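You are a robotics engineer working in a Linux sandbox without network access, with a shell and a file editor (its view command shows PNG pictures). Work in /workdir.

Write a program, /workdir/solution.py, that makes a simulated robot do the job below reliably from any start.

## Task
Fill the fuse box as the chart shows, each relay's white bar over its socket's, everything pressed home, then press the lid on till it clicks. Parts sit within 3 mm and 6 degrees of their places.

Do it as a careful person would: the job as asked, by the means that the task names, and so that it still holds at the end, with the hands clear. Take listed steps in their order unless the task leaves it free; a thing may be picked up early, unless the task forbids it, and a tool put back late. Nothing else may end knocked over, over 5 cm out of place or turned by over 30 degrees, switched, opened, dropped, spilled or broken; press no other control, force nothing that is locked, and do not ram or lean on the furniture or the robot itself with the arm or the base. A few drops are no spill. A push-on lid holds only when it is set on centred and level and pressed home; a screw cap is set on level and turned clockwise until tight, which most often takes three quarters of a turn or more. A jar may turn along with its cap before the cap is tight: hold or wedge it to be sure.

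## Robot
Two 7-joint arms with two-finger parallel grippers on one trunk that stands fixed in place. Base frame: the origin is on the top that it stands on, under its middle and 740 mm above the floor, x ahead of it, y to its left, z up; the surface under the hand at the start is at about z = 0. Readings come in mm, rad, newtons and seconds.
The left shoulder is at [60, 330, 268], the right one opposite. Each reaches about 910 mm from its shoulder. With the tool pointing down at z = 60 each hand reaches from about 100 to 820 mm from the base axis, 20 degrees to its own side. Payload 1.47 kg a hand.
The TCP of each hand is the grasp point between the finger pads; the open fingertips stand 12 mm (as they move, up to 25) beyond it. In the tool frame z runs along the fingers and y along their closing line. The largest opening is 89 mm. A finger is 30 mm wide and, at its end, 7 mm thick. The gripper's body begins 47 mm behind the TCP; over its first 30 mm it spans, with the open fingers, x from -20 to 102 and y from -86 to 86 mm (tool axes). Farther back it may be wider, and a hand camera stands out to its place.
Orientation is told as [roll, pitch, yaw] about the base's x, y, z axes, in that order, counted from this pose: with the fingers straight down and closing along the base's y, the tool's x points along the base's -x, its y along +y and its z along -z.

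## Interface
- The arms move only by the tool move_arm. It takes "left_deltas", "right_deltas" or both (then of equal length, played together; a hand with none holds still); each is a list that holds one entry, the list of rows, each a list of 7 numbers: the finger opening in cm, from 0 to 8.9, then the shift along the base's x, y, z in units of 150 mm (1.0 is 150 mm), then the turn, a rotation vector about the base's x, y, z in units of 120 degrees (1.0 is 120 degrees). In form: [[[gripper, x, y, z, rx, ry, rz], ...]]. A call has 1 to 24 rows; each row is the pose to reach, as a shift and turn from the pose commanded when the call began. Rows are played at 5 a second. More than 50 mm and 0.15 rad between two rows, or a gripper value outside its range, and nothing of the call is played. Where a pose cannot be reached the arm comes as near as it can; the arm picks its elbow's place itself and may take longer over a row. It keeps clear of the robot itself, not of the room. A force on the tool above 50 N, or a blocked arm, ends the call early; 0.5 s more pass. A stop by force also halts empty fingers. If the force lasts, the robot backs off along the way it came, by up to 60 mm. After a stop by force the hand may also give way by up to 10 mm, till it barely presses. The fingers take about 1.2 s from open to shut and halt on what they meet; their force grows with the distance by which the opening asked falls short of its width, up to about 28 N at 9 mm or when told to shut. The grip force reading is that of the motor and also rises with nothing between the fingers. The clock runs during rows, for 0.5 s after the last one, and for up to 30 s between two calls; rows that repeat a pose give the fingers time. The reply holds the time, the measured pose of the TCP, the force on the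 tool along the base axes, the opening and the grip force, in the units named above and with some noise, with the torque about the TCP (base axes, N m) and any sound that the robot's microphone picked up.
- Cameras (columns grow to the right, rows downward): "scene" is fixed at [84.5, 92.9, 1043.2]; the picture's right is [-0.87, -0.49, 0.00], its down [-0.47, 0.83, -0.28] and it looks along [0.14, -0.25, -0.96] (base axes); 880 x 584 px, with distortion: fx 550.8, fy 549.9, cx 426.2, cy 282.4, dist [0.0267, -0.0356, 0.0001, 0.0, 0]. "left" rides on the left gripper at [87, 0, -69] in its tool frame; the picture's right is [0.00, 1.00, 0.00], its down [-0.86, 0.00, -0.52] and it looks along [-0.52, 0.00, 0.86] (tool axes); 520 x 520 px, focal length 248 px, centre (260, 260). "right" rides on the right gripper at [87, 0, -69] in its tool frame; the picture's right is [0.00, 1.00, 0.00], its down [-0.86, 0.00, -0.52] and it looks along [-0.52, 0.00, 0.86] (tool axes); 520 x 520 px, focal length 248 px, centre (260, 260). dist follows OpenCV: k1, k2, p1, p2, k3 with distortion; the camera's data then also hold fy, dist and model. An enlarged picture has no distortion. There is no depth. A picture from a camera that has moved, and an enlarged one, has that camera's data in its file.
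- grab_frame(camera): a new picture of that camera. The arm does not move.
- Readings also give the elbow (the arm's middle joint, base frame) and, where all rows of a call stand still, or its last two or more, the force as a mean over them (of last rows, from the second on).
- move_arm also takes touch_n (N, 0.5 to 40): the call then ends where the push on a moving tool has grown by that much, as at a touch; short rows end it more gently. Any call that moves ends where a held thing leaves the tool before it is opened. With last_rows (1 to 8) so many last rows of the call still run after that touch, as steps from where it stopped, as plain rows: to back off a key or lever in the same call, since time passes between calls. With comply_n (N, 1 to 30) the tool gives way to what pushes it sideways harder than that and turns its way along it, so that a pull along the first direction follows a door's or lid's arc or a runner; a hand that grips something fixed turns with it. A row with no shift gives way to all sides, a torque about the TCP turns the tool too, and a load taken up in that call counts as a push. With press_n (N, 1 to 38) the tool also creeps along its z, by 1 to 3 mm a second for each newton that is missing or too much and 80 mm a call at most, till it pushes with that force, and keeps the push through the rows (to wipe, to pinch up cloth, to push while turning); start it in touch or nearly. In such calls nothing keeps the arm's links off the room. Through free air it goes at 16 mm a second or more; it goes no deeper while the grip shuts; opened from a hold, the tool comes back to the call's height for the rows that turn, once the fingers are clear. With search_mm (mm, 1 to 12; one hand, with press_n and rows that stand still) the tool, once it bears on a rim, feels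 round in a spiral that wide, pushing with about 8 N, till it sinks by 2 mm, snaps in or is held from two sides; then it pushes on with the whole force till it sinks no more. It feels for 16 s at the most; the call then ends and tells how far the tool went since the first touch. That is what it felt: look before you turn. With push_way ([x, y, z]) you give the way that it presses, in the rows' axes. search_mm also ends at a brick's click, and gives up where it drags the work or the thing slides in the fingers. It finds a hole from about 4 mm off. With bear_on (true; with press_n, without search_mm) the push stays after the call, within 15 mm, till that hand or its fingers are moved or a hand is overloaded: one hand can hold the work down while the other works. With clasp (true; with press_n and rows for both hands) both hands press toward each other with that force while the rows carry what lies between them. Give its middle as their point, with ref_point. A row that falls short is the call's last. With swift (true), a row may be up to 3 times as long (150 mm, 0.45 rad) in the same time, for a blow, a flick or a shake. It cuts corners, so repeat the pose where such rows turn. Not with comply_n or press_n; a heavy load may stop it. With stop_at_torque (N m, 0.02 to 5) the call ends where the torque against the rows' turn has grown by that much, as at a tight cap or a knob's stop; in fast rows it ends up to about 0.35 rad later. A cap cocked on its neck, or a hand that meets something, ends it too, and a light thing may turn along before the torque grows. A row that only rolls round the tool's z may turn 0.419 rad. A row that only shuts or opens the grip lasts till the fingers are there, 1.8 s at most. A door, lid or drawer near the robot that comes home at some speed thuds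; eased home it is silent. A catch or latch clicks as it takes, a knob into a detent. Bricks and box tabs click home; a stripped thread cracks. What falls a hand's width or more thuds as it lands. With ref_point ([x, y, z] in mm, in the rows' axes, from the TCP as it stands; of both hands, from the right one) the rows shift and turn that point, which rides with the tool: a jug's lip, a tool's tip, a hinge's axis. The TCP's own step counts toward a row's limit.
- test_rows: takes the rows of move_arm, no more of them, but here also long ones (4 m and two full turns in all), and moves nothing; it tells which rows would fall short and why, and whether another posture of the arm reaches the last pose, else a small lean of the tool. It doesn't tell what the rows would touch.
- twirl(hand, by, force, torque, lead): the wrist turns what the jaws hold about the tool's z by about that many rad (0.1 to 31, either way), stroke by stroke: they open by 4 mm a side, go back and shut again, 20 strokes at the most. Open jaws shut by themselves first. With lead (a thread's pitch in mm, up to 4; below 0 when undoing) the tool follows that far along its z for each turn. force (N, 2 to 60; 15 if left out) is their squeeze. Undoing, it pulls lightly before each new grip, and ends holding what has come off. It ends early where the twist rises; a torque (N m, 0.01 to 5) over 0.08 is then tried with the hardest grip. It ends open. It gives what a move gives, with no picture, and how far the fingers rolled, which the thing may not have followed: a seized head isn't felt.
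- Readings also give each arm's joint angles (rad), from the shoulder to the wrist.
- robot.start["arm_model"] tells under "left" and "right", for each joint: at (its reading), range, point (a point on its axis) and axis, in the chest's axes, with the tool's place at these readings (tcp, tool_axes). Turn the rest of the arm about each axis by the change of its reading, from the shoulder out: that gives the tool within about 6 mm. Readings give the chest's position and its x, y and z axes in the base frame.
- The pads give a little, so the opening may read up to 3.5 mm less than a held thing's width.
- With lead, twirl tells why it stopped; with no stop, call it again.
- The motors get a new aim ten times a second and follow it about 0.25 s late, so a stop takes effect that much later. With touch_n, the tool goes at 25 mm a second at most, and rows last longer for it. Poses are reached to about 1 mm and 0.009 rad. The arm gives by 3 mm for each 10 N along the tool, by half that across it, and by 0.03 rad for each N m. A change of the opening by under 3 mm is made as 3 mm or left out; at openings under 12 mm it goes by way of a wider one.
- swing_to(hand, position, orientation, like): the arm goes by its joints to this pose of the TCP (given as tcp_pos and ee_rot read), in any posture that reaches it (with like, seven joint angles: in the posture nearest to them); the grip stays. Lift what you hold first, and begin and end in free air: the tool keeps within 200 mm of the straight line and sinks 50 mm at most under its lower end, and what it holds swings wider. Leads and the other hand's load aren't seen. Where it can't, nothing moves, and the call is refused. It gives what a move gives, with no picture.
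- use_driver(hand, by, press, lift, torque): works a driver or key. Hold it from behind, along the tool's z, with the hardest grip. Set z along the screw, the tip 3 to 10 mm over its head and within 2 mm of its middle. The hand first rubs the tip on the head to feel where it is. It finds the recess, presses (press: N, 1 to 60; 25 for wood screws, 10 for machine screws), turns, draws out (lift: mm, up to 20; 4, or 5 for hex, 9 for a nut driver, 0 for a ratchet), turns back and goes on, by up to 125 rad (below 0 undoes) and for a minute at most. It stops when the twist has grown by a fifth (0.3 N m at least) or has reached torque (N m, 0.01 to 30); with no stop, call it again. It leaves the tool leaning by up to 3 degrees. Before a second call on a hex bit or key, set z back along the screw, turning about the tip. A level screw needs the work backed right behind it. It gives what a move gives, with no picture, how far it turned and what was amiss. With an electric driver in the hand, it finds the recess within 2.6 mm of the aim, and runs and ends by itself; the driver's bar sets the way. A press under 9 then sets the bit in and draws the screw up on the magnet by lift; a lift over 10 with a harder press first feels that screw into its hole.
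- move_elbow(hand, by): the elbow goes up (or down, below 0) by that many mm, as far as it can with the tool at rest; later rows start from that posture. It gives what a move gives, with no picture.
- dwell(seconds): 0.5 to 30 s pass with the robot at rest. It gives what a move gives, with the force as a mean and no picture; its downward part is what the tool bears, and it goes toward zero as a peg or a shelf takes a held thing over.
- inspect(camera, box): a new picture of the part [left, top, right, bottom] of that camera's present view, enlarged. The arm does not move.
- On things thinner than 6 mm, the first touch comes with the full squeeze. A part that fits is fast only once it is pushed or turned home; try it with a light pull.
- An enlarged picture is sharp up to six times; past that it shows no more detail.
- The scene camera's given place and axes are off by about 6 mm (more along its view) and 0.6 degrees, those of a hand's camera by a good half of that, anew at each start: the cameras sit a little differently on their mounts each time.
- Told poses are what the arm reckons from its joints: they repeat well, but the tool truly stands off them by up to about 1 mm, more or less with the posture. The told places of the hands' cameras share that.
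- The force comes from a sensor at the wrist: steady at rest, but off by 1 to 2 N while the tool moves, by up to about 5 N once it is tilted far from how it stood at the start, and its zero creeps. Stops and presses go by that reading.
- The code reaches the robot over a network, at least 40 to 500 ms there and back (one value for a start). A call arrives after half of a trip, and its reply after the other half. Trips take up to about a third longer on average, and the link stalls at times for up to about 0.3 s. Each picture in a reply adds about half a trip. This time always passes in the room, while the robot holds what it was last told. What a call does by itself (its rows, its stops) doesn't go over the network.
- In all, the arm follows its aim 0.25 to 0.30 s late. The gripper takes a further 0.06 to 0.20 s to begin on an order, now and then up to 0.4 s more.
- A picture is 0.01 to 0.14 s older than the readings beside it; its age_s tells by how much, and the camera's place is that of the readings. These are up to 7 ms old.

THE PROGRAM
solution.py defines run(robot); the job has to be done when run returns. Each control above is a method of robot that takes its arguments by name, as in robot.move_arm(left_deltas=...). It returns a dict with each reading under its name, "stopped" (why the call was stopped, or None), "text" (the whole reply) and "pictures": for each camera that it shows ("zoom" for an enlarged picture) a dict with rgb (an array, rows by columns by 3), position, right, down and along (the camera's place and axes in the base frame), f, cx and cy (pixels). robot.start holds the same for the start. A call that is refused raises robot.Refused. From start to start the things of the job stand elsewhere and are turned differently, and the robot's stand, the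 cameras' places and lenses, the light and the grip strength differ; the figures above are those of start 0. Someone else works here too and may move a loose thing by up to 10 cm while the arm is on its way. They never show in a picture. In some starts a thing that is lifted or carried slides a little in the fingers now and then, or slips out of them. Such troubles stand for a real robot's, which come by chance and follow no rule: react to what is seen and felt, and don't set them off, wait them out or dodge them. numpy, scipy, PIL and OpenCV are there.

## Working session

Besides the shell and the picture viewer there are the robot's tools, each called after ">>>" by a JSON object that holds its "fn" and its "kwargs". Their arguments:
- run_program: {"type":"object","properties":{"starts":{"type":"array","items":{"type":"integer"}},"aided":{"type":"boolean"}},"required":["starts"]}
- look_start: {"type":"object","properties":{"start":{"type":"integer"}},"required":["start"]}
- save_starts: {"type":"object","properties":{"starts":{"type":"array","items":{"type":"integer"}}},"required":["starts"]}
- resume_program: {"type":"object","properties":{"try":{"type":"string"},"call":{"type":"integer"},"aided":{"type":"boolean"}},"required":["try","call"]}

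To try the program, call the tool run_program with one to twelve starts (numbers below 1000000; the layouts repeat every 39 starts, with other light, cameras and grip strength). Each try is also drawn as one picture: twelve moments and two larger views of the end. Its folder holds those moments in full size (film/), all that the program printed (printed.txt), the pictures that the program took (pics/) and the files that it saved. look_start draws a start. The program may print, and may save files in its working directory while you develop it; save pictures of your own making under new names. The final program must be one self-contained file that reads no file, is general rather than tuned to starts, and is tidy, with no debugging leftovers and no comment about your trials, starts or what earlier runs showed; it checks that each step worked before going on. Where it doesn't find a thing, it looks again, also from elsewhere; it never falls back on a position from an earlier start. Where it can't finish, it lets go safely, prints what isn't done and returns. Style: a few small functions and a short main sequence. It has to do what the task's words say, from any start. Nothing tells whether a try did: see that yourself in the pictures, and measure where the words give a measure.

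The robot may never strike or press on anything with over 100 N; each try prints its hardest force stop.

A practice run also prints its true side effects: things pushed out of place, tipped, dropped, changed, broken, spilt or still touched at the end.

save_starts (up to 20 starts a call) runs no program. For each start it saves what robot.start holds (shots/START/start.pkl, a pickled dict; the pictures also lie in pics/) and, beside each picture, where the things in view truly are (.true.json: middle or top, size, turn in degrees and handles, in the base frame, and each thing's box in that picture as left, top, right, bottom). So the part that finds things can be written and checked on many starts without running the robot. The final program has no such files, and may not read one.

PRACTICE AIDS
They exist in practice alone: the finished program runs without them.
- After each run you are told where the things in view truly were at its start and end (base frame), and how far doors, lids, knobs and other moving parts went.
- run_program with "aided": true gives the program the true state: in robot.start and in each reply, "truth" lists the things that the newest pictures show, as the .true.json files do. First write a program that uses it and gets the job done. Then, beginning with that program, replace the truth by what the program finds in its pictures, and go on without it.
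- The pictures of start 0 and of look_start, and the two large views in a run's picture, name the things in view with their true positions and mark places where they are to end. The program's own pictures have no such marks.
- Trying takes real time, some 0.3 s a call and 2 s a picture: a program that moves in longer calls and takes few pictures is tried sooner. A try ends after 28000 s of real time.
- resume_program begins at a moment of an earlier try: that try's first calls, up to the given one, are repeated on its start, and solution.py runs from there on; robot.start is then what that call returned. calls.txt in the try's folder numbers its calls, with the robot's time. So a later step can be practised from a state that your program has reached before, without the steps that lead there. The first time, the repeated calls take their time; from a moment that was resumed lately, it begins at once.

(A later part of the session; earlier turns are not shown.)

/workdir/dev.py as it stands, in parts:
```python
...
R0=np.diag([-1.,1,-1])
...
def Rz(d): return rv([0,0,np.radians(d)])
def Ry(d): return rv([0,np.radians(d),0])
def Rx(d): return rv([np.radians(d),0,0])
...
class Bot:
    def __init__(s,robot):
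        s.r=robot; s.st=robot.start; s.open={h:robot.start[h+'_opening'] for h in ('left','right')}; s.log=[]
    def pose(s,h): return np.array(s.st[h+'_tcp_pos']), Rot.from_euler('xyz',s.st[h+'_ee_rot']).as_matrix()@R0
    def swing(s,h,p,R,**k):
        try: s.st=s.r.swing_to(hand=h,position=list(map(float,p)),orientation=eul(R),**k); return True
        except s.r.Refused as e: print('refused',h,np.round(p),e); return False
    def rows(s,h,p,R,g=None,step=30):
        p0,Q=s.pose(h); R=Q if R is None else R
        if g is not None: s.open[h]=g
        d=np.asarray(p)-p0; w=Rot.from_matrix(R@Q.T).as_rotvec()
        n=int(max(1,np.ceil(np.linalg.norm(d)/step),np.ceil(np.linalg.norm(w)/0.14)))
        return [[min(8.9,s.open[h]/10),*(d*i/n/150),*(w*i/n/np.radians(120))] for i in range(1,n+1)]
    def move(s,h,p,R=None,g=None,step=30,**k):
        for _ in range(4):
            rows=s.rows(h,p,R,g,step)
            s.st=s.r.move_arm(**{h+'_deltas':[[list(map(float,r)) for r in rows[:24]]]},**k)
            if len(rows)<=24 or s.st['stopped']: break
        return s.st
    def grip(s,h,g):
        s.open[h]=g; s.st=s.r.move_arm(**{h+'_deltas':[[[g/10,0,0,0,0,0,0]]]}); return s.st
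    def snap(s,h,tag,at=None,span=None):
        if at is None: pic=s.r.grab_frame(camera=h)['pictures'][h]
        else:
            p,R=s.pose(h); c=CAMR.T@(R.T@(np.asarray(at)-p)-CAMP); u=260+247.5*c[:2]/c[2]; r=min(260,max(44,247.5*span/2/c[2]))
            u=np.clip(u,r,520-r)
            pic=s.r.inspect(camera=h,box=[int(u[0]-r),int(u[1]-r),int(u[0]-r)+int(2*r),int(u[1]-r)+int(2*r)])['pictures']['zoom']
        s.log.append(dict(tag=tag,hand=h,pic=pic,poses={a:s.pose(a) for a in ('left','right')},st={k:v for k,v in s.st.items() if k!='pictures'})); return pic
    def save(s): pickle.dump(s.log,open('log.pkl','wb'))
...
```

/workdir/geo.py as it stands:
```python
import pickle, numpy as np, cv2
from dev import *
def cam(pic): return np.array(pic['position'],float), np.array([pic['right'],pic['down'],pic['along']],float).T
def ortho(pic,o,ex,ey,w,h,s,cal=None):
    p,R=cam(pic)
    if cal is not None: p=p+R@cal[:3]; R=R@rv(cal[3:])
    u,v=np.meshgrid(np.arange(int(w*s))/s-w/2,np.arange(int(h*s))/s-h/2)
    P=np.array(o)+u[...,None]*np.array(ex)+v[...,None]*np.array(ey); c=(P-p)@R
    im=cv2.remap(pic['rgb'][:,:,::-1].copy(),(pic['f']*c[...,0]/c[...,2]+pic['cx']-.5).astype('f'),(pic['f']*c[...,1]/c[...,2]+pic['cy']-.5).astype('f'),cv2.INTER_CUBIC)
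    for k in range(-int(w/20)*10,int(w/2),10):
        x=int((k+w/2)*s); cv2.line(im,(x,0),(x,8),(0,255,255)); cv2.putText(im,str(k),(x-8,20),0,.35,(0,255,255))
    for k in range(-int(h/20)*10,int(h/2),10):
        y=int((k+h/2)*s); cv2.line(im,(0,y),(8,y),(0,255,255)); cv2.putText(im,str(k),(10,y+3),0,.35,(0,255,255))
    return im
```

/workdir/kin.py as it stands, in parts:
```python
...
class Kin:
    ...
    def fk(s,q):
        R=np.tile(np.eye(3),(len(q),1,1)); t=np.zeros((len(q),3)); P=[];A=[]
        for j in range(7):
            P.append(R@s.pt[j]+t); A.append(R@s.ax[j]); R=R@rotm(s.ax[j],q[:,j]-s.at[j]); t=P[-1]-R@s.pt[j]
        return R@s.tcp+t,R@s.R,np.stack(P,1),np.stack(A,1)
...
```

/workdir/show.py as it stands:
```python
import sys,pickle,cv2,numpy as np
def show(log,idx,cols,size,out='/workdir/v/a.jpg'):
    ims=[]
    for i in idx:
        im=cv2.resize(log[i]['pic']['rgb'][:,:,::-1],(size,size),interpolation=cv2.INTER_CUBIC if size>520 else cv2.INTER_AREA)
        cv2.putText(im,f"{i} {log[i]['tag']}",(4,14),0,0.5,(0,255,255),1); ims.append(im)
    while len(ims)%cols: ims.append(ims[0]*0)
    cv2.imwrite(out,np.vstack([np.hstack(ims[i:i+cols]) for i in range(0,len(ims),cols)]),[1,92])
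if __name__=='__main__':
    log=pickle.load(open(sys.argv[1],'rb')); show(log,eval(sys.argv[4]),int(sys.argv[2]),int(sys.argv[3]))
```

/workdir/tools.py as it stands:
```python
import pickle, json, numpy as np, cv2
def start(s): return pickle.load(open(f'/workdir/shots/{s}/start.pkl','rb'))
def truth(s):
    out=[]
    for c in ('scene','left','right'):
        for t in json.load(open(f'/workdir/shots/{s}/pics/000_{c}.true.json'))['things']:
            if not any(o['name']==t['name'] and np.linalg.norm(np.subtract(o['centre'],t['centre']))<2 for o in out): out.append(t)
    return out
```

```bash
cd /workdir; cat > solution.py <<'E'
import sys; sys.path.insert(0,'/workdir')
from dev import *
np.set_printoptions(precision=1,suppress=True,linewidth=150)
def tip(g): return 25.3-54+np.sqrt(54**2-(g/2-9)**2)
def rep(b,h,tag):
    s=b.st; extra=[l for l in s['text'].split('\n') if not l.startswith(('left_','right_','chest','clock'))]
    print(tag,s['clock'],np.array(s[h+'_tcp_pos']),'F',np.array(s[h+'_wrist_force']),'open',s[h+'_opening'],s[h+'_finger_force'],'stop',s['stopped'],extra,'%.1f'%(time.time()-T0))
def tr(b,n): print('   ',[(t['centre'],t['yaw'],t['tilt']) for t in b.r.grab_frame(camera='scene')['truth'] if n in t['name']])
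def run(robot):
    global T0; T0=time.time()
    b=Bot(robot); BOX=np.array([271.16,-239.31,0])
    b.swing('right',[330,-300,280],Rz(-90)@R0)
    yaw=-149; u=Rz(yaw)@[1,0,0]; o=np.array([381,93,4.])-4.45*u
    R=Rz(yaw)@R0   # tool x toward blades
    p=o-5*u; p[2]=tip(29)+0.7
    b.swing('left',p+[0,0,120],R); b.grip('left',42); rep(b,'left','open')
    b.move('left',p+[0,0,15],R); b.move('left',p,R,step=5); rep(b,'left','down')
    b.grip('left',0); rep(b,'left','grip'); b.snap('left','picked',o,70)
    pa,Ra=b.pose('left'); Rf=Rz(yaw)@Ry(87); inR=Ra.T@Rf; inp=Ra.T@(o-pa)
    b.move('left',p+[0,0,120]); rep(b,'left','lift')
    RA=Rx(-45)@Rz(-90)@R0; H=np.array([330,0,180.]); pA=H-RA@inp
    b.swing('left',pA,RA); rep(b,'left','present'); b.snap('left','held',H,70)
    F=RA@inR; z=-F[:,2]; y=np.array([1.,0,0]); y-=z*(y@z); y/=np.linalg.norm(y); RB=np.c_[np.cross(y,z),y,z]
    pB=H+F[:,2]*(11.5+tip(29))
    b.grip('right',42)
    b.swing('right',pB-70*z,RB); b.snap('right','approach',H,90)
    print(robot.test_rows(right_deltas=[[list(map(float,r)) for r in b.rows('right',pB,RB)]])['text'])
    b.move('right',pB-10*z,RB); rep(b,'right','near'); b.move('right',pB,RB,step=5); rep(b,'right','at'); print(pB)
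    b.snap('right','at',H,70); b.snap('left','at',H,70)
    b.grip('right',0); rep(b,'right','grip'); rep(b,'left','grip')
    b.grip('left',42); rep(b,'right','released'); b.move('left',pA-50*RA[:,2]); rep(b,'left','back')
    b.snap('right','got',H,70); b.snap('left','got',H,70); tr(b,'white')
    b.swing('left',[330,250,280],Rz(-90)@R0)
    RI=Rz(-90)@R0; S=BOX+[-27,-81,45.8]; pI=S+[0,0,11.5+tip(29)]
    b.swing('right',pI+[0,0,100],RI); b.move('right',pI+[0,0,16],RI); b.move('right',pI+[0,0,16],RI); rep(b,'right','hover'); print(pI)
    b.snap('right','hover',S+[0,0,12],80)
    for k in range(14,-7,-1):
        b.move('right',pI+[0,0,k],RI); rep(b,'right','z%d'%k)
        if b.st['right_wrist_force'][2]>28: break
    b.snap('right','in',S+[0,0,12],80); b.grip('right',42); rep(b,'right','rel'); b.move('right',pI+[0,0,60],RI); tr(b,'white'); b.snap('right','done',S+[0,0,12],80)
    b.save()
E
```

```text
(no output)
```

>>> {"fn": "run_program", "kwargs": {"starts": [1], "aided": true}}

```text
start 1: the program ran to its end; ended at 52 s after 55 calls; force stops 0; side effects: none; picture: runs/006_start1/film.png
truly, at the start (base frame, mm): yellow blade fuse middle [411.0, -344.0, 4.0], turned 154.0 degrees; red blade fuse middle [172.0, 152.0, 4.0], turned -130.0 degrees; green blade fuse middle [149.0, -184.0, 4.0], turned 21.0 degrees; blue blade fuse middle [141.0, -36.0, 4.0], turned -85.0 degrees; orange blade fuse middle [433.0, 86.0, 4.0], turned -19.0 degrees; green blade fuse middle [85.0, -39.0, 4.0], turned -151.0 degrees; white blade fuse middle [381.0, 93.0, 4.0], turned -149.0 degrees; lamp relay middle [422.0, -44.0, 19.0], turned -54.0 degrees; flasher relay middle [398.0, -127.0, 14.0], turned -27.0 degrees; lamp relay middle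 [73.0, -140.0, 19.0], turned -118.0 degrees; horn relay middle [82.0, 70.0, 19.0], turned 67.0 degrees; fuse box lid middle [235.0, -547.0, 39.0], turned -60.0 degrees; fuse chart middle [621.0, -298.0, 133.0], turned -108.0 degrees; black wire spool middle [715.0, 90.0, 35.0], turned 90.0 degrees; insulating tape middle [710.0, -600.0, 10.0], turned -90.0 degrees
truly, at the end (base frame, mm): yellow blade fuse middle [411.0, -344.0, 4.0], turned 154.0 degrees; red blade fuse middle [172.0, 152.0, 4.0], turned -130.0 degrees; green blade fuse middle [149.0, -184.0, 4.0], turned 21.0 degrees; blue blade fuse middle [141.0, -36.0, 4.0], turned -85.0 degrees; orange blade fuse middle [433.0, 87.0, 4.0], turned -19.0 degrees; green blade fuse middle [85.0, -39.0, 4.0], turned -151.0 degrees; white blade fuse middle [244.0, -321.0, 51.0], turned -90.0 degrees; lamp relay middle [422.0, -44.0, 19.0], turned -54.0 degrees; flasher relay middle [398.0, -127.0, 14.0], turned -27.0 degrees; lamp relay middle [73.0, -140.0, 19.0], turned -118.0 degrees; horn relay middle [82.0, 70.0, 19.0], turned 67.0 degrees; fuse box lid middle [235.0, -547.0, 39.0], turned -60.0 degrees; fuse chart middle [621.0, -298.0, 133.0], turned -108.0 degrees
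w a turn about the tool's z of: [4.189, -2.443]"] 60.0
z8 37.9 [ 244.7 -320.7   91.4] F [ 1.1 -0.9  4.2] open 29.0 27.6 stop None ["right joints allow a turn about the tool's z of: [4.189, -2.269]"] 61.1
z7 38.7 [ 244.7 -320.5   90. ] F [ 2.2 -2.2  6.2] open 29.0 27.8 stop None ["right joints allow a turn about the tool's z of: [4.189, -2.269]"] 63.0
z6 39.5 [ 244.4 -320.5   88.9] F [ 4.9 -2.4  4.3] open 29.0 27.9 stop None ["right joints allow a turn about the tool's z of: [4.189, -2.269]"] 64.2
z5 40.3 [ 245.2 -320.5   87.5] F [ 3.6 -2.2  7.3] open 29.0 27.7 stop None ["right joints allow a turn about the tool's z of: [4.189, -2.269]"] 65.8
z4 41.1 [ 245.3 -320.1   87.2] F [ 6.1 -3.5  5.5] open 29.0 27.8 stop None ["right joints allow a turn about the tool's z of: [4.189, -2.269]"] 67.0
z3 41.8 [ 244.8 -320.7   86.7] F [ 5.4 -1.5 10.7] open 29.0 28.2 stop None ["right joints allow a turn about the tool's z of: [4.189, -2.269]"] 68.5
z2 42.6 [ 244.8 -320.4   86. ] F [ 3.8 -2.9 14.8] open 29.0 28.0 stop None ["right joints allow a turn about the tool's z of: [4.014, -2.269]"] 69.8
z1 43.3 [ 244.4 -320.1   82.1] F [ 7.2 -2.2 10.4] open 29.0 27.7 stop None ["right joints allow a turn about the tool's z of: [4.014, -1.396]", 'heard: snap'] 71.1
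z0 44.1 [ 244.5 -320.2   81.9] F [ 7.6 -0.3 10. ] open 29.0 27.5 stop None ["right joints allow a turn about the tool's z of: [4.014, -1.396]"] 73.2
z-1 44.9 [ 244.5 -320.2   81.8] F [ 7.7 -0.2 10. ] open 29.0 27.8 stop None ["right joints allow a turn about the tool's z of: [4.014, -1.396]"] 74.1
z-2 45.6 [ 244.6 -320.4   81.7] F [ 7.6  0.1 14.6] open 29.0 28.1 stop None ["right joints allow a turn about the tool's z of: [4.014, -1.396]"] 75.7
z-3 46.4 [ 244.6 -320.4   81.2] F [ 5.5  0.3 20.8] open 29.0 27.6 stop None ["right joints allow a turn about the tool's z of: [4.014, -1.396]"] 77.0
z-4 47.1 [ 244.6 -320.5   79.6] F [ 6.4  2.2 24.2] open 29.0 27.7 stop None ["right joints allow a turn about the tool's z of: [4.014, -1.396]"] 78.2
z-5 47.9 [ 244.4 -320.    76.1] F [ 8.   0.  20.3] open 29.0 28.1 stop None ["right joints allow a turn about the tool's z of: [4.014, -1.396]"] 79.5
z-6 48.6 [ 244.4 -320.2   76.1] F [ 8.6  2.2 19.1] open 29.0 28.1 stop None ["right joints allow a turn about the tool's z of: [4.014, -1.396]"] 80.4
rel 50.3 [ 244.4 -320.2   76.2] F [ 0.1  0.2 -0.1] open 42.3 0.1 stop None ["right joints allow a turn about the tool's z of: [4.363, -2.443]"] 83.9
    [([244.0, -321.0, 51.0], -90.0, 3)]
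```

```bash
cd /workdir; sed 's/\["[a-z]* joints allow[^"]*"//' runs/006_start1/printed.txt | head -26 | cut -c1-150; python3 show.py runs/006_start1/log.pkl 5 350 "range(10)"
```

```text
open 9.8 [389.7  97.4 146. ] F [-0.1  0.   0.1] open 41.6 0.1 stop None ] 10.9
down 12.4 [389.1  98.   26.3] F [ 0.2 -0.3  0.4] open 41.6 0.0 stop None ] 13.2
grip 13.7 [389.2  98.1  26.4] F [ 0.  -0.1  0.6] open 28.7 28.1 stop None ] 15.1
lift 15.2 [389.2  98.  145.7] F [-0.2  0.  -0.5] open 28.7 27.7 stop None ] 18.6
present 17.4 [329.8  20.  192.2] F [ 0.8  0.7 -0.4] open 28.7 28.5 stop None [] 22.0
every row is in reach
near 22.2 [330.8 -31.  214.4] F [-0.1  0.9 -0.1] open 42.0 0.0 stop None ] 31.9
at 23.2 [329.5 -23.7 207.6] F [-0.6  0.8 -0.2] open 42.0 0.1 stop None ] 33.1
[329.9 -24.3 207.3]
grip 24.5 [329.8 -24.2 207.8] F [ 0.   0.5 -0.3] open 29.0 27.6 stop None ] 36.3
grip 24.5 [329.5  19.8 192.3] F [ 0.3  0.5 -0.5] open 28.7 28.1 stop None ] 36.3
released 25.6 [329.6 -24.1 207.8] F [-0.5  0.6 -0.3] open 29.0 27.8 stop None ] 38.6
back 26.8 [329.5  55.3 226.9] F [ 0.6  0.6 -0.5] open 42.0 0.1 stop None ] 40.2
    [([329.0, -3.0, 184.0], -90.0, 42)]
hover 32.5 [ 243.8 -320.    97.8] F [-0.5  0.3  0.1] open 29.0 27.9 stop None ] 51.1
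[ 244.2 -320.3   82.3]
z14 33.4 [ 244.3 -320.5   96.1] F [ 0.2  0.2 -0.1] open 29.0 28.0 stop None ] 54.0
z13 34.1 [ 244.5 -320.1   95.1] F [0.2 0.3 0. ] open 29.0 28.0 stop None ] 55.1
z12 34.9 [ 244.4 -320.    95. ] F [0.2 0.2 0. ] open 29.0 27.7 stop None ] 56.5
z11 35.6 [ 244.2 -320.9   92.9] F [0.3 1.  0.7] open 29.0 27.5 stop None ] 57.7
z10 36.4 [ 244.2 -320.9   92.8] F [0.  1.3 0.6] open 29.0 28.1 stop None ] 58.8
z9 37.2 [ 244.9 -320.1   91.6] F [-0.1 -1.5  2.5] open 29.0 27.9 stop None ] 60.0
z8 37.9 [ 244.7 -320.7   91.4] F [ 1.1 -0.9  4.2] open 29.0 27.6 stop None ] 61.1
z7 38.7 [ 244.7 -320.5   90. ] F [ 2.2 -2.2  6.2] open 29.0 27.8 stop None ] 63.0
z6 39.5 [ 244.4 -320.5   88.9] F [ 4.9 -2.4  4.3] open 29.0 27.9 stop None ] 64.2
z5 40.3 [ 245.2 -320.5   87.5] F [ 3.6 -2.2  7.3] open 29.0 27.7 stop None ] 65.8
```

View /workdir/v/a.jpg

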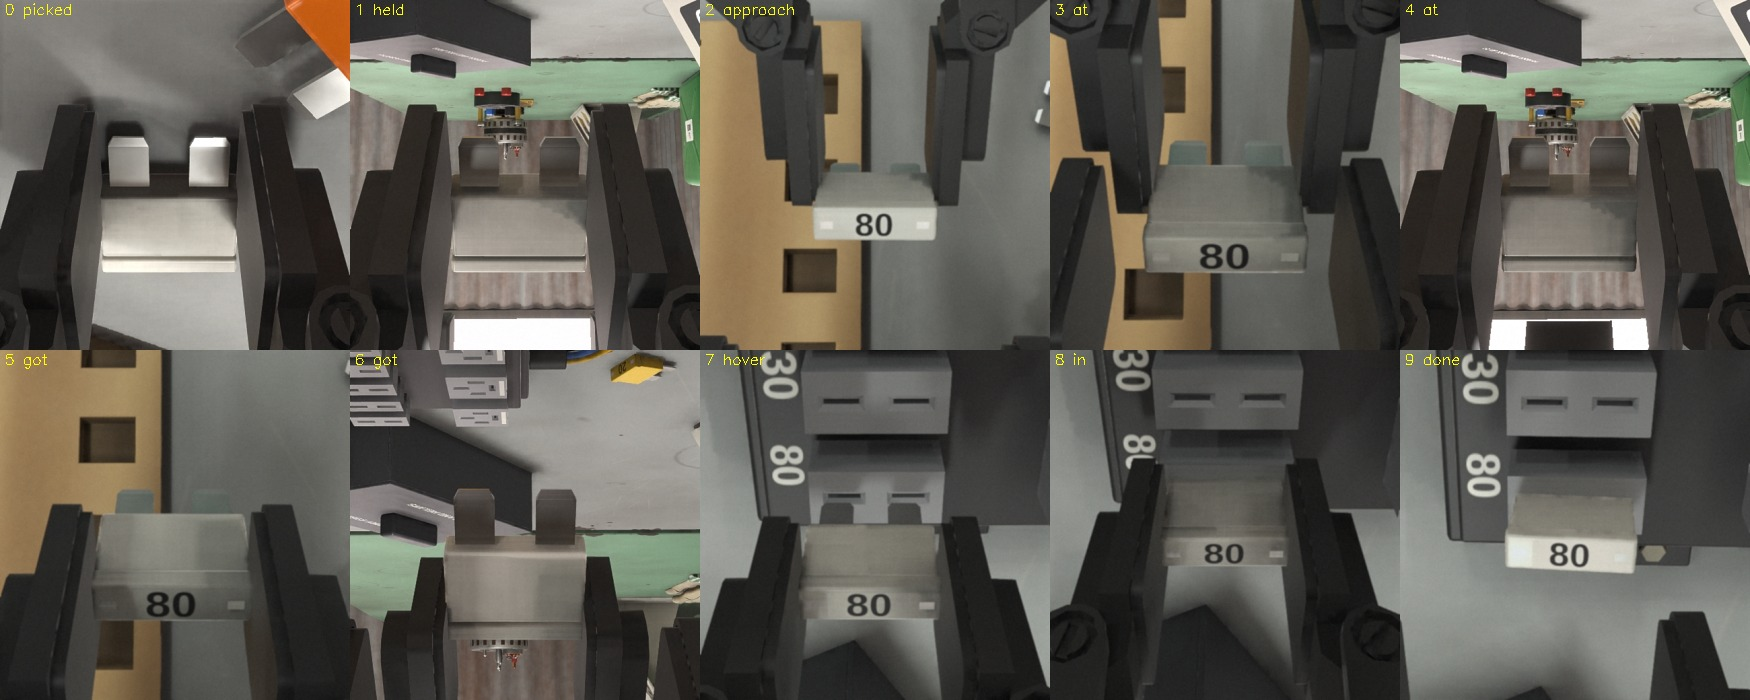

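```bash
cd /workdir
python3 -c "
from geo import *; from tools import *
ims=[]
for s,c in ((8,'scene'),(13,'scene')):
    t=[t for t in truth(s) if 'chart' in t['name']][0]; R=Rz(t['yaw']+90); th=np.radians(62)
    up=R@[np.cos(th),0,np.sin(th)]; foot=np.array(t['centre'])*[1,1,0]-R@[96.5,0,0]
    ims.append(ortho(start(s)['pictures'][c],foot+150*up,-R[:,1],-up,440,320,2))
p=start(7)['pictures']['scene']; a=ortho(p,[0,0,100],[1,0,0],[0,0,-1],440,320,2)
p=start(3)['pictures']['scene']; b=ortho(p,[0,0,100],[0,-1,0],[-1,0,0],440,320,2)
cv2.imwrite('v/a.jpg',np.vstack([np.hstack(ims),np.hstack([a,b])]))
"
```

```text
(no output)
```

View /workdir/v/a.jpg

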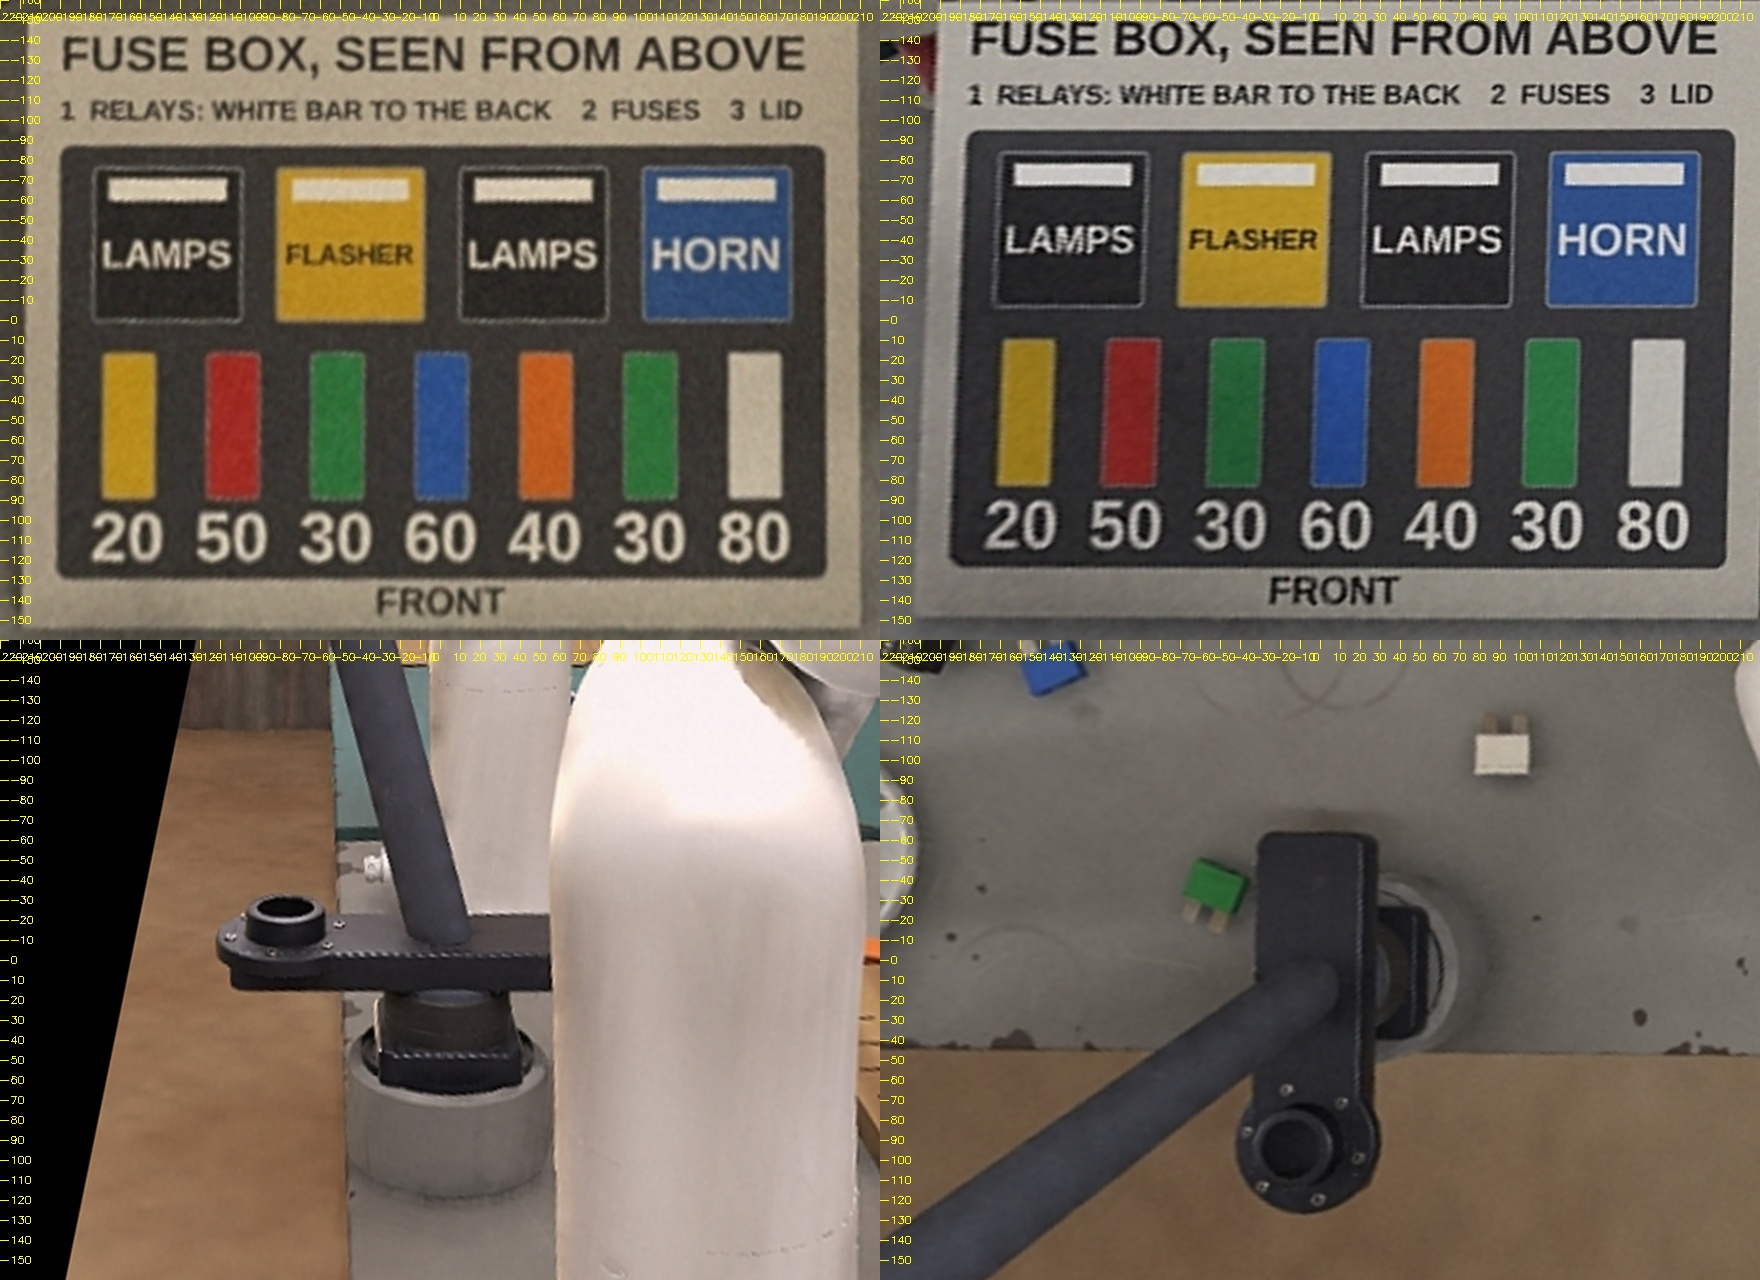

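```bash
cd /workdir
python3 -c "
from geo import *; from tools import *
A=[];B=[]
for s in range(39):
    d=start(s)
    for h in ('left','right'):
        c,Q=cam(d['pictures'][h]); R=Rot.from_euler('xyz',d[h+'_ee_rot']).as_matrix()@R0; A.append(R.T@(c-d[h+'_tcp_pos'])); B.append(np.degrees(np.arcsin(-(R.T@Q)[0,2])))
print(np.mean(A,0),np.std(A,0),np.mean(B),np.std(B))
"
mkdir -p src; cat > src/a_shapes.py <<'E'
"""Fill the fuse box as its chart shows, then press the lid on.

Lengths are in mm, poses are 4 x 4 matrices in the base frame. Every thing is
a few blocks of known size; the same blocks serve to find it in the hand
cameras' pictures and to keep the arms clear of it.
"""
import itertools
import re

import cv2
import numpy as np
from scipy.spatial.transform import Rotation

X, Y, Z = np.eye(3)


class Setback(Exception):
    """A step did not work out; the caller looks again and tries anew."""


# ------------------------------------------------------------------ poses

def pose(at=(0, 0, 0), axes=np.eye(3)):
    result = np.eye(4)
    result[:3, :3], result[:3, 3] = axes, at
    return result


def turn(axis, degrees):
    return pose(axes=Rotation.from_rotvec(np.radians(degrees) * np.asarray(axis)).as_matrix())


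def place(frame, points):
    """Points given in a frame (or in a stack of frames), in its parent frame."""
    return np.asarray(points) @ np.swapaxes(frame[..., :3, :3], -1, -2) + (
        frame[:3, 3] if frame.ndim == 2 else frame[..., None, :3, 3])


def unit(vectors):
    return vectors / (np.linalg.norm(vectors, axis=-1, keepdims=True) + 1e-9)


def offset(old, new):
    """Shift and rotation vector that lead from one pose to another."""
    spin = Rotation.from_matrix(new[..., :3, :3] @ np.swapaxes(old[..., :3, :3], -1, -2))
    return np.concatenate([new[..., :3, 3] - old[..., :3, 3], spin.as_rotvec()], -1)


def moved(frame, step):
    """The pose after a shift and a rotation vector about its own origin."""
    step = np.asarray(step, float)
    result = np.broadcast_to(frame, np.broadcast_shapes(frame.shape, step.shape[:-1] + (4, 4))).copy()
    result[..., :3, :3] = Rotation.from_rotvec(step[..., 3:]).as_matrix() @ frame[..., :3, :3]
    result[..., :3, 3] += step[..., :3]
    return result


def raised(frame, height):
    return pose(height * Z) @ frame


def backed(tool, distance):
    return tool @ pose(-distance * Z)


inv = np.linalg.inv
DOWN = turn(Y, 180)
CAMERA = pose((86.8, 0, -69.2)) @ turn(Y, -31.05) @ turn(Z, 90)


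# ----------------------------------------------------------------- shapes

def block(x, y, half_x, half_y, bottom, top):
    return (x - half_x, y - half_y, bottom), (x + half_x, y + half_y, top)


def mark(x, y, half_x, half_y, z):
    return block(x, y, half_x, half_y, z, z)


def grid(x, y, z):
    return np.array(list(itertools.product(*map(np.atleast_1d, (x, y, z)))), float)


class Shape:
    """Blocks, flat marks on them, and points along the edges of both."""

    def __init__(self, blocks, marks=(), spacing=4):
        self.low, self.high = np.array(blocks, float).transpose(1, 0, 2)
        points, ways = [], []
        for low, high in np.array(list(blocks) + list(marks), float):
            for axis in np.flatnonzero(high - low > 1):
                spans = [np.unique(ends) for ends in zip(low, high)]
                count = max(1, int((high - low)[axis] / spacing))
                spans[axis] = np.linspace(low[axis], high[axis], count + 2)[1:-1]
                points.append(grid(*spans))
                ways.append(np.tile(np.eye(3)[axis], (len(points[-1]), 1)))
        self.points, self.ways = np.vstack(points), np.vstack(ways)

    def distance(self, points):
        """How far points lie outside the blocks; below zero inside."""
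        least = np.inf
        for low, high in zip(self.low, self.high):
            out = np.maximum(low - points, points - high)
            least = np.minimum(least, np.linalg.norm(np.maximum(out, 0), axis=-1) + np.minimum(out.max(-1), 0))
        return least

    def hides(self, points, eye):
        ray = (eye - points)[:, None] + 1e-6
        a, b = (self.low + 0.15 - points[:, None]) / ray, (self.high - 0.15 - points[:, None]) / ray
        enter, leave = np.minimum(a, b).max(2), np.maximum(a, b).min(2)
        return ((leave > np.maximum(enter, 0)) & (enter < 1)).any(1)


class Thing:
    def __init__(self, shape, frame, colour=None):
        self.shape, self.frame, self.colour = shape, frame, colour

    def distance(self, points):
        return self.shape.distance(place(inv(self.frame), points))

    def hides(self, points, eye):
        back = inv(self.frame)
        return self.shape.hides(place(back, points), place(back, eye))


SOCKET_TOP = 45.8
RELAY_SOCKETS = grid(35, [75, 25, -25, -75], SOCKET_TOP)
FUSE_SOCKETS = grid(-27, np.arange(81, -82, -27), SOCKET_TOP)
PINS = [(8.4, 0, 0.4, 3.15), (-8.5, 0, 3.15, 0.4), (0, 8.4, 3.15, 0.4), (0, -8.4, 3.15, 0.4)]
BLADES = [(0, 8.2, 0.4, 4.05), (0, -8.2, 0.4, 4.05)]

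RELAY = Shape([block(0, 0, 13.8, 13.8, 0, 25)] + [block(*pin, -11.7, 0) for pin in PINS],
              [mark(10.2, 0, 1.8, 11.3, 25)], 1.5)
FUSE = Shape([block(0, 0, 3.4, 14.4, 0, 17.5), block(0, 0, 4.3, 14.6, 17.5, 21.5)]
             + [block(*blade, -12.7, 0) for blade in BLADES], spacing=1.5)
BOX = Shape([block(0, 0, 63.2, 107.2, 0, 22), block(0, 0, 58.5, 102.5, 21, 30)]
            + [block(x, y, 16.05, 16.05, 29, z) for x, y, z in RELAY_SOCKETS]
            + [block(x, y, 17.05, 8.1, 29, z) for x, y, z in FUSE_SOCKETS],
            [mark(x + 13.65, y, 1.4, 11.05, z) for x, y, z in RELAY_SOCKETS]
            + [mark(x + a, y + b, p + 1.4, q + 1.4, z) for x, y, z in RELAY_SOCKETS for a, b, p, q in PINS]
            + [mark(x + b, y, q + 1.35, p + 1.45, z) for x, y, z in FUSE_SOCKETS for _, b, p, q in BLADES])
BOX_FITTINGS = Shape([block(0, 0, 12, 120.5, 0, 4), block(0, 0, 4, 117.5, 0, 7), block(72, -50, 10, 8, 3, 20)])
HOLDER = Shape([block(0, 0, 57.8, 104.7, 0, 20.2)],
               [mark(-35, 31 * i, 13, 1.55, 20.2) for i in range(-3, 4)]
               + [mark(34, 44 * i - 22, 12.5, 10.5, 20.2) for i in range(-1, 3)])
LID = Shape([block(0, 0, 62.4, 106.5, 0, 58.3), block(0, 0, 6, 31.8, 58.3, 77.5)])

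# The chart's own frame lies in its face: x up the slope, y to the left.
CHART_SLOPE = turn(Y, -62) @ pose(150 * X)
RELAY_TILES = grid(42, [138, 46, -46, -138], 0)
FUSE_TILES = grid(-49, 52.3 * np.arange(3, -4, -1), 0)
CHART = Shape([block(0, 0, 150, 210, -4, 0)],
              [mark(-16.5, 0, 107.5, 190, 0)] + [mark(x, y, 38, 37, 0) for x, y, _ in RELAY_TILES]
              + [mark(x + 28, y, 5.5, 30, 0) for x, y, _ in RELAY_TILES]
              + [mark(x, y, 36.5, 13.5, 0) for x, y, _ in FUSE_TILES], 10)


def fingertip(opening):
    """How far the fingertips stand beyond the TCP."""
    return np.sqrt(54 ** 2 - (opening / 2 - 9) ** 2) - 28.7


def gripper(opening):
    """Fingers, linkage, body and camera in the tool frame."""
    tip, blocks = fingertip(opening), []
    for side in (1, -1):
        for half_x, inner, outer, bottom, top in (
                (15, 0, 6.3, tip - 40, tip), (8, 6, 12.6, tip - 40, tip - 9.5), (17, 2, 18, -50, tip - 39)):
            blocks.append(block(0, side * (opening + inner + outer) / 2, half_x, (outer - inner) / 2, bottom, top))
    blocks += [block(0, 0, 9, 51 + 0.42 * opening, -70 - 0.3 * opening, tip - 56),
               block(3, 0, 29, 50, -100, -47), block(0, 0, 38, 48, -165, -100),
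               block(-44, 0, 13, 18, -121, -80), block(55, 0, 25, 5, -126, -88), block(95, 0, 19, 15, -100, -64)]
    return Shape(blocks, spacing=5)

E
cat > src/b_sight.py <<'E'

# ------------------------------------------------------------------ sight

class View:
    """One picture of a hand's camera."""

    def __init__(self, picture, hand, covers):
        self.rgb, self.hand, self.covers = np.float32(picture["rgb"]), hand, covers
        axes = Rotation.from_matrix(np.array([picture[k] for k in ("right", "down", "along")]).T)
        self.told = pose(picture["position"], axes.as_matrix())
        self.focal, self.centre = picture["f"], np.array([picture["cx"], picture["cy"]]) - 0.5

    @property
    def eye(self):
        return self.told @ self.hand.mount

    def pixels(self, points):
        local = place(inv(self.eye), points)
        return self.focal * local[..., :2] / np.maximum(local[..., 2:], 1) + self.centre

    def rays(self, pixels):
        return np.c_[(pixels - self.centre) / self.focal, np.ones(len(pixels))] @ self.eye[:3, :3].T

    def on_level(self, pixels, height):
        """Where the pixels' rays meet a level plane."""
        rays, origin = self.rays(pixels), self.eye[:3, 3]
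        return origin + rays * (height - origin[2]) / np.minimum(rays[:, 2:], -1e-3)

    def grain(self, point):
        """The size of a pixel at a point."""
        return max(place(inv(self.eye), point)[2], 1) / self.focal

    def sample(self, image, points):
        """The image's values at a table of points; zero outside the picture."""
        pixels = np.float32(self.pixels(points))
        return np.concatenate([cv2.remap(image, part, None, cv2.INTER_LINEAR)
                               for part in np.array_split(pixels, len(pixels) // 30000 + 1)])

    def shows(self, points, things=()):
        pixels = self.pixels(points)
        seen = ((pixels > 3) & (pixels < len(self.rgb) - 4)).all(1)
        for thing in (*self.covers, *things):
            seen[seen] = ~thing.hides(points[seen], self.eye[:3, 3])
        return seen


def find_edges(view, thing, reach, others=()):
    """For each visible edge point: the point, the way across the edge, and the
    distance to and contrast of the best picture edge within reach."""
    points = place(thing.frame, thing.shape.points)
    seen = view.shows(points, (thing, *others))
    points, ways = points[seen], thing.shape.ways[seen] @ thing.frame[:3, :3].T
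    across = unit(np.cross(points - view.eye[:3, 3], ways))
    if not len(points):
        return points, across, np.zeros(0), np.zeros(0)
    grain = view.grain(thing.frame[:3, 3])
    step = max(reach / 10, 0.8 * grain)
    shifts = step * np.arange(-int(reach / step) - 2, int(reach / step) + 3)
    image = cv2.GaussianBlur(np.sqrt(view.rgb + 8), (0, 0), 0.8 * step / grain)
    lines = points[:, None] + shifts[:, None] * across[:, None]
    profile = sum(view.sample(image, lines + along * ways[:, None]) for along in (-1.5 * step, 0, 1.5 * step)) / 3
    slope = np.linalg.norm(profile[:, 2:] - profile[:, :-2], axis=2)
    before, peak, after = slope[:, :-2], slope[:, 1:-1], slope[:, 2:]
    merit = np.minimum(peak, 1.5) * ((peak >= before) & (peak > after)) * np.exp(-(shifts[2:-2] / reach) ** 2)
    best = np.arange(len(points)), merit.argmax(1)
    fraction = 0.5 * (before - after)[best] / np.minimum((before - 2 * peak + after)[best], -1e-6)
    return points, across, shifts[2:-2][best[1]] + step * np.clip(fraction, -1, 1), peak[best] * (merit[best] > 0)


FREE = np.array([20, 20, 20, 0.3, 0.3, 0.3])
LEVEL = np.array([20, 20, 0.01, 1e-4, 1e-4, 0.3])


def fit(thing, views, reaches, doubt=LEVEL, others=(), calibrate=None):
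    """Shift and turn a thing till its edges lie on those in the pictures.

    Doubt says how far each of its six coordinates may be off. Each view may be
    a little off too; with calibrate, that hand's camera mount is fitted as well.
    """
    first, slack = thing.frame, np.zeros((len(views), 3))
    mount_doubt = np.array([5, 5, 5, 0.01, 0.01, 0.01]) * (1 if calibrate else 1e-4)
    stiffness = np.r_[doubt, mount_doubt, np.full(slack.size, 0.1)] ** -2.0
    for reach in reaches:
        rows, misses, weights = [], [], []
        for k, view in enumerate(views):
            points, across, found, contrast = find_edges(view, thing, reach, others)
            axes = view.eye[:3, :3]
            row = np.zeros((len(points), len(stiffness)))
            row[:, :6] = np.c_[across, np.cross(points - thing.frame[:3, 3], across)]
            row[:, 6:12] = -np.c_[across @ axes, np.cross(points - view.eye[:3, 3], across) @ axes]
            row[:, 12 + 3 * k:15 + 3 * k] = across
            rows.append(row)
            misses.append(found)
            weights.append(np.clip(contrast / 0.5 - 0.3, 0, 1))
        rows, misses, weights = np.vstack(rows), np.concatenate(misses), np.concatenate(weights)
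        spent = np.r_[offset(first, thing.frame), np.zeros(6 + slack.size)]
        step = np.zeros(len(stiffness))
        for tolerance in reach * np.array([0.6, 0.4, 0.25, 0.15, 0.15]):
            trust = weights / (1 + ((misses - rows @ step) / tolerance) ** 2) ** 2 / (tolerance + 0.5) ** 2
            step = np.linalg.solve(rows.T * trust @ rows + np.diag(stiffness), rows.T * trust @ misses - stiffness * spent)
        thing.frame = moved(thing.frame, step[:6])
        if calibrate:
            calibrate.mount = calibrate.mount @ moved(np.eye(4), step[6:12])
    return thing


def edge_hits(thing, views, tolerance, others=()):
    """Per visible edge point, how well a picture edge bears it out (0 to 1)."""
    found = [find_edges(view, thing, 2 * tolerance, others) for view in views]
    return np.concatenate([np.clip(contrast / 0.4 - 0.3, 0, 1) * np.exp(-(miss / tolerance) ** 2)
                           for _, _, miss, contrast in found] + [[0]])


def ring(half_x, half_y, z):
    return np.vstack([grid(np.linspace(-half_x, half_x, 5), [-half_y, half_y], z),
                      grid([-half_x, half_x], np.linspace(-half_y, half_y, 7)[1:-1], z)])


def brightness(rgb):
    return np.log(rgb.max(2) + 10)


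def warmth(rgb):
    return np.log((rgb[..., 0] + 10) / (rgb[..., 2] + 10))


# Per large thing: a picture feature, points where it is high, points where it
# is low, how the thing stands, and the turns to try.
PATTERNS = {
    BOX: (brightness,
          np.vstack([RELAY_SOCKETS + d for d in grid([-9, 9], [-9, 9], 0)] + [FUSE_SOCKETS + 9 * d for d in (X, -X)]
                    + [ring(85, 130, 0)]),
          np.vstack([grid(4, np.arange(-90, 91, 15), 38), grid([25, 45], [-50, 0, 50], 42), ring(58, 103, 24),
                     grid(-27, np.arange(-67.5, 68, 27), 42)]), np.eye(4), range(0, 360, 6)),
    HOLDER: (warmth, np.vstack([ring(48, 95, 20), grid(0, np.arange(-60, 61, 30), 20)]), ring(76, 123, 10),
             np.eye(4), range(0, 360, 9)),
    LID: (brightness, ring(88, 132, 35), np.vstack([ring(53, 97, 58), ring(20, 70, 58)]), np.eye(4), range(0, 180, 9)),
    CHART: (brightness, np.vstack([ring(137, 200, 0), FUSE_TILES + 20 * X, FUSE_TILES - 20 * X, RELAY_TILES + 28 * X]),
            np.vstack([FUSE_TILES[1:] + (s, 26, 0) for s in (-20, 20)] + [grid(-4, np.arange(-160, 161, 40), 0),
                      grid([-90, -50, 20, 60], [-183, 183], 0), grid([20, 60], [-92, 0, 92], 0)]),
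            CHART_SLOPE, range(-45, 46, 6)),
}


def locate(shape, views, others=()):
    """Search the bench for one of the large things; None if it isn't in view."""
    feature, high, low, stance, yaws = PATTERNS[shape]
    points = place(stance, np.vstack([high, low]))
    signs = np.r_[np.ones(len(high)), -np.ones(len(low))]
    spots = grid(np.arange(60, 680, 10), np.arange(-720, 640, 10), 0)
    spots = spots[np.all([thing.distance(spots) > 30 for thing in others] + [spots[:, 0] > 0], 0)]
    leads = []
    for view in views:
        image = cv2.GaussianBlur(feature(view.rgb), (0, 0), 1.5) + 10
        image[~view.shows(view.on_level(grid(range(520), range(520), 0)[:, 1::-1], 0)).reshape(520, 520)] = 0
        near = spots[view.shows(spots)]
        for yaw in yaws if len(near) else ():
            values = view.sample(image, near[:, None] + place(turn(Z, yaw), points))
            seen = values > 8
            values = (values - (values * seen).sum(1, keepdims=True) / (seen.sum(1, keepdims=True) + 1e-6)) * seen
            match = values @ signs / np.sqrt((values ** 2).sum(1) + 0.01 * len(signs))
            leads += [(match[k], pose(near[k]) @ turn(Z, yaw) @ stance) for k in np.argsort(-match)[:2]]
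    tries = [fit(Thing(shape, frame), views, (14, 10, 7, 5, 4), others=others)
             for _, frame in sorted(leads, key=lambda lead: -lead[0])[:6]]
    scored = [(edge_hits(thing, views, 3, others), thing) for thing in tries]
    hits, best = max(scored, key=lambda entry: entry[0].sum() / (len(entry[0]) + 100), default=([0], None))
    if best: best.quality = np.mean(hits)
    return best if np.mean(hits) > 0.3 else None

E
cat > t1.py <<'E'
exec(open('src/a_shapes.py').read()+open('src/b_sight.py').read())
import pickle,time
from tools import *
class H: mount=np.eye(4)
for s in (0,2,5,6):
    d=start(s); V=[]
    for h in ('left','right'):
        v=View(d['pictures'][h],H(),[]); v.covers=[Thing(gripper(89),v.told@inv(CAMERA))]; V.append(v)
    for n,sh in (('box',BOX),('holder',HOLDER),('chart',CHART)):
        t=time.time(); b=locate(sh,V); print(s,n,b and (b.frame[:3,3].round(),round(np.degrees(np.arctan2(-b.frame[0,1],b.frame[1,1]))),round(b.quality,2)),round(time.time()-t,1))
E
python3 t1.py
```

```text
[ 8.66434720e+01 -4.79302414e-02 -6.96246997e+01] [0.37775974 0.37160752 0.39263968] 31.142652308873856 0.0499971805360463
0 box None 1.6
0 holder None 1.6
0 chart None 1.5
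2 box None 2.0
2 holder None 1.7
2 chart None 1.6
5 box None 1.7
5 holder None 2.1
5 chart None 1.7
6 box None 2.6
6 holder None 1.8
6 chart None 2.1
```

```bash
cd /workdir; sed -i 's/CAMERA = pose((86.8, 0, -69.2)) @ turn(Y, -31.05)/CAMERA = pose((86.65, 0, -69.6)) @ turn(Y, -31.14)/; s/return ((leave > np.maximum(enter, 0)) \& (enter < 1)).any(1)/return ((leave > np.maximum(enter, 0)) \& (leave < 1)).any(1)/' src/a_shapes.py; python3 t1.py
```

```text
0 box (array([ 278., -233.,   -0.]), 3, np.float64(0.76)) 5.2
0 holder (array([269.,  26.,  -0.]), 0, np.float64(0.9)) 4.8
0 chart (array([ 616., -267.,  132.]), -9, np.float64(0.64)) 3.5
2 box (array([ 276., -144.,   -0.]), 0, np.float64(0.88)) 6.0
2 holder (array([268., 117.,  -0.]), 0, np.float64(0.92)) 4.1
2 chart (array([ 550., -173.,  132.]), -9, np.float64(0.84)) 4.7
5 box (array([270., -38.,   0.]), 0, np.float64(0.9)) 5.9
5 holder (array([262., 180.,  -0.]), -173, np.float64(0.46)) 3.8
5 chart (array([ 568., -139.,  132.]), 3, np.float64(0.83)) 2.8
6 box (array([ 272., -236.,   -0.]), 0, np.float64(0.8)) 5.1
6 holder (array([267.,  24.,   0.]), 0, np.float64(0.81)) 3.1
6 chart (array([ 624., -225.,  132.]), 0, np.float64(0.65)) 2.7
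```

```bash
cd /workdir; cat > t2.py <<'E'
from kin import *; from tools import *; from geo import cam
ims=[]
for s in (1,3,13,7):
    d=start(s); pic=d['pictures']['scene']; im=pic['rgb'][:,:,::-1].copy(); c,Q=cam(pic)
    def ball(p,r,col):
        v=(p-c)@Q
        if v[2]>50: cv2.circle(im,(int(pic['f']*v[0]/v[2]+pic['cx']),int(pic['f']*v[1]/v[2]+pic['cy'])),int(pic['f']*r/v[2]),col,1)
    for h in ('left','right'):
        k=Kin(d,h); t,R,P,A=[a[0] for a in k.fk(np.array([d[h+'_joint angles']]))]
        S,U,E,W=P[1],P[2],P[3],P[4]; f=A[4]*np.sign(A[4]@(W-E))
        for p in (S,S+(U-S)*.35,S+(U-S)*.7,U,E): ball(p,48,(0,200,0))
        for a in (0,90,180): ball(W-a*f,42,(0,200,0))
        for a in (180,230,270): ball(t-a*R[:,2],40,(0,200,0))
        for sg,col in ((1,(0,0,255)),(-1,(255,0,0))):
            ball(S+sg*70*A[1],45,col); ball(E+sg*70*A[3],42,col); ball(W+sg*55*A[5],35,col)
    ims.append(im)
cv2.imwrite('v/a.jpg',np.vstack([np.hstack(ims[:2]),np.hstack(ims[2:])]))
E
python3 t2.py
```

```text
(no output)
```

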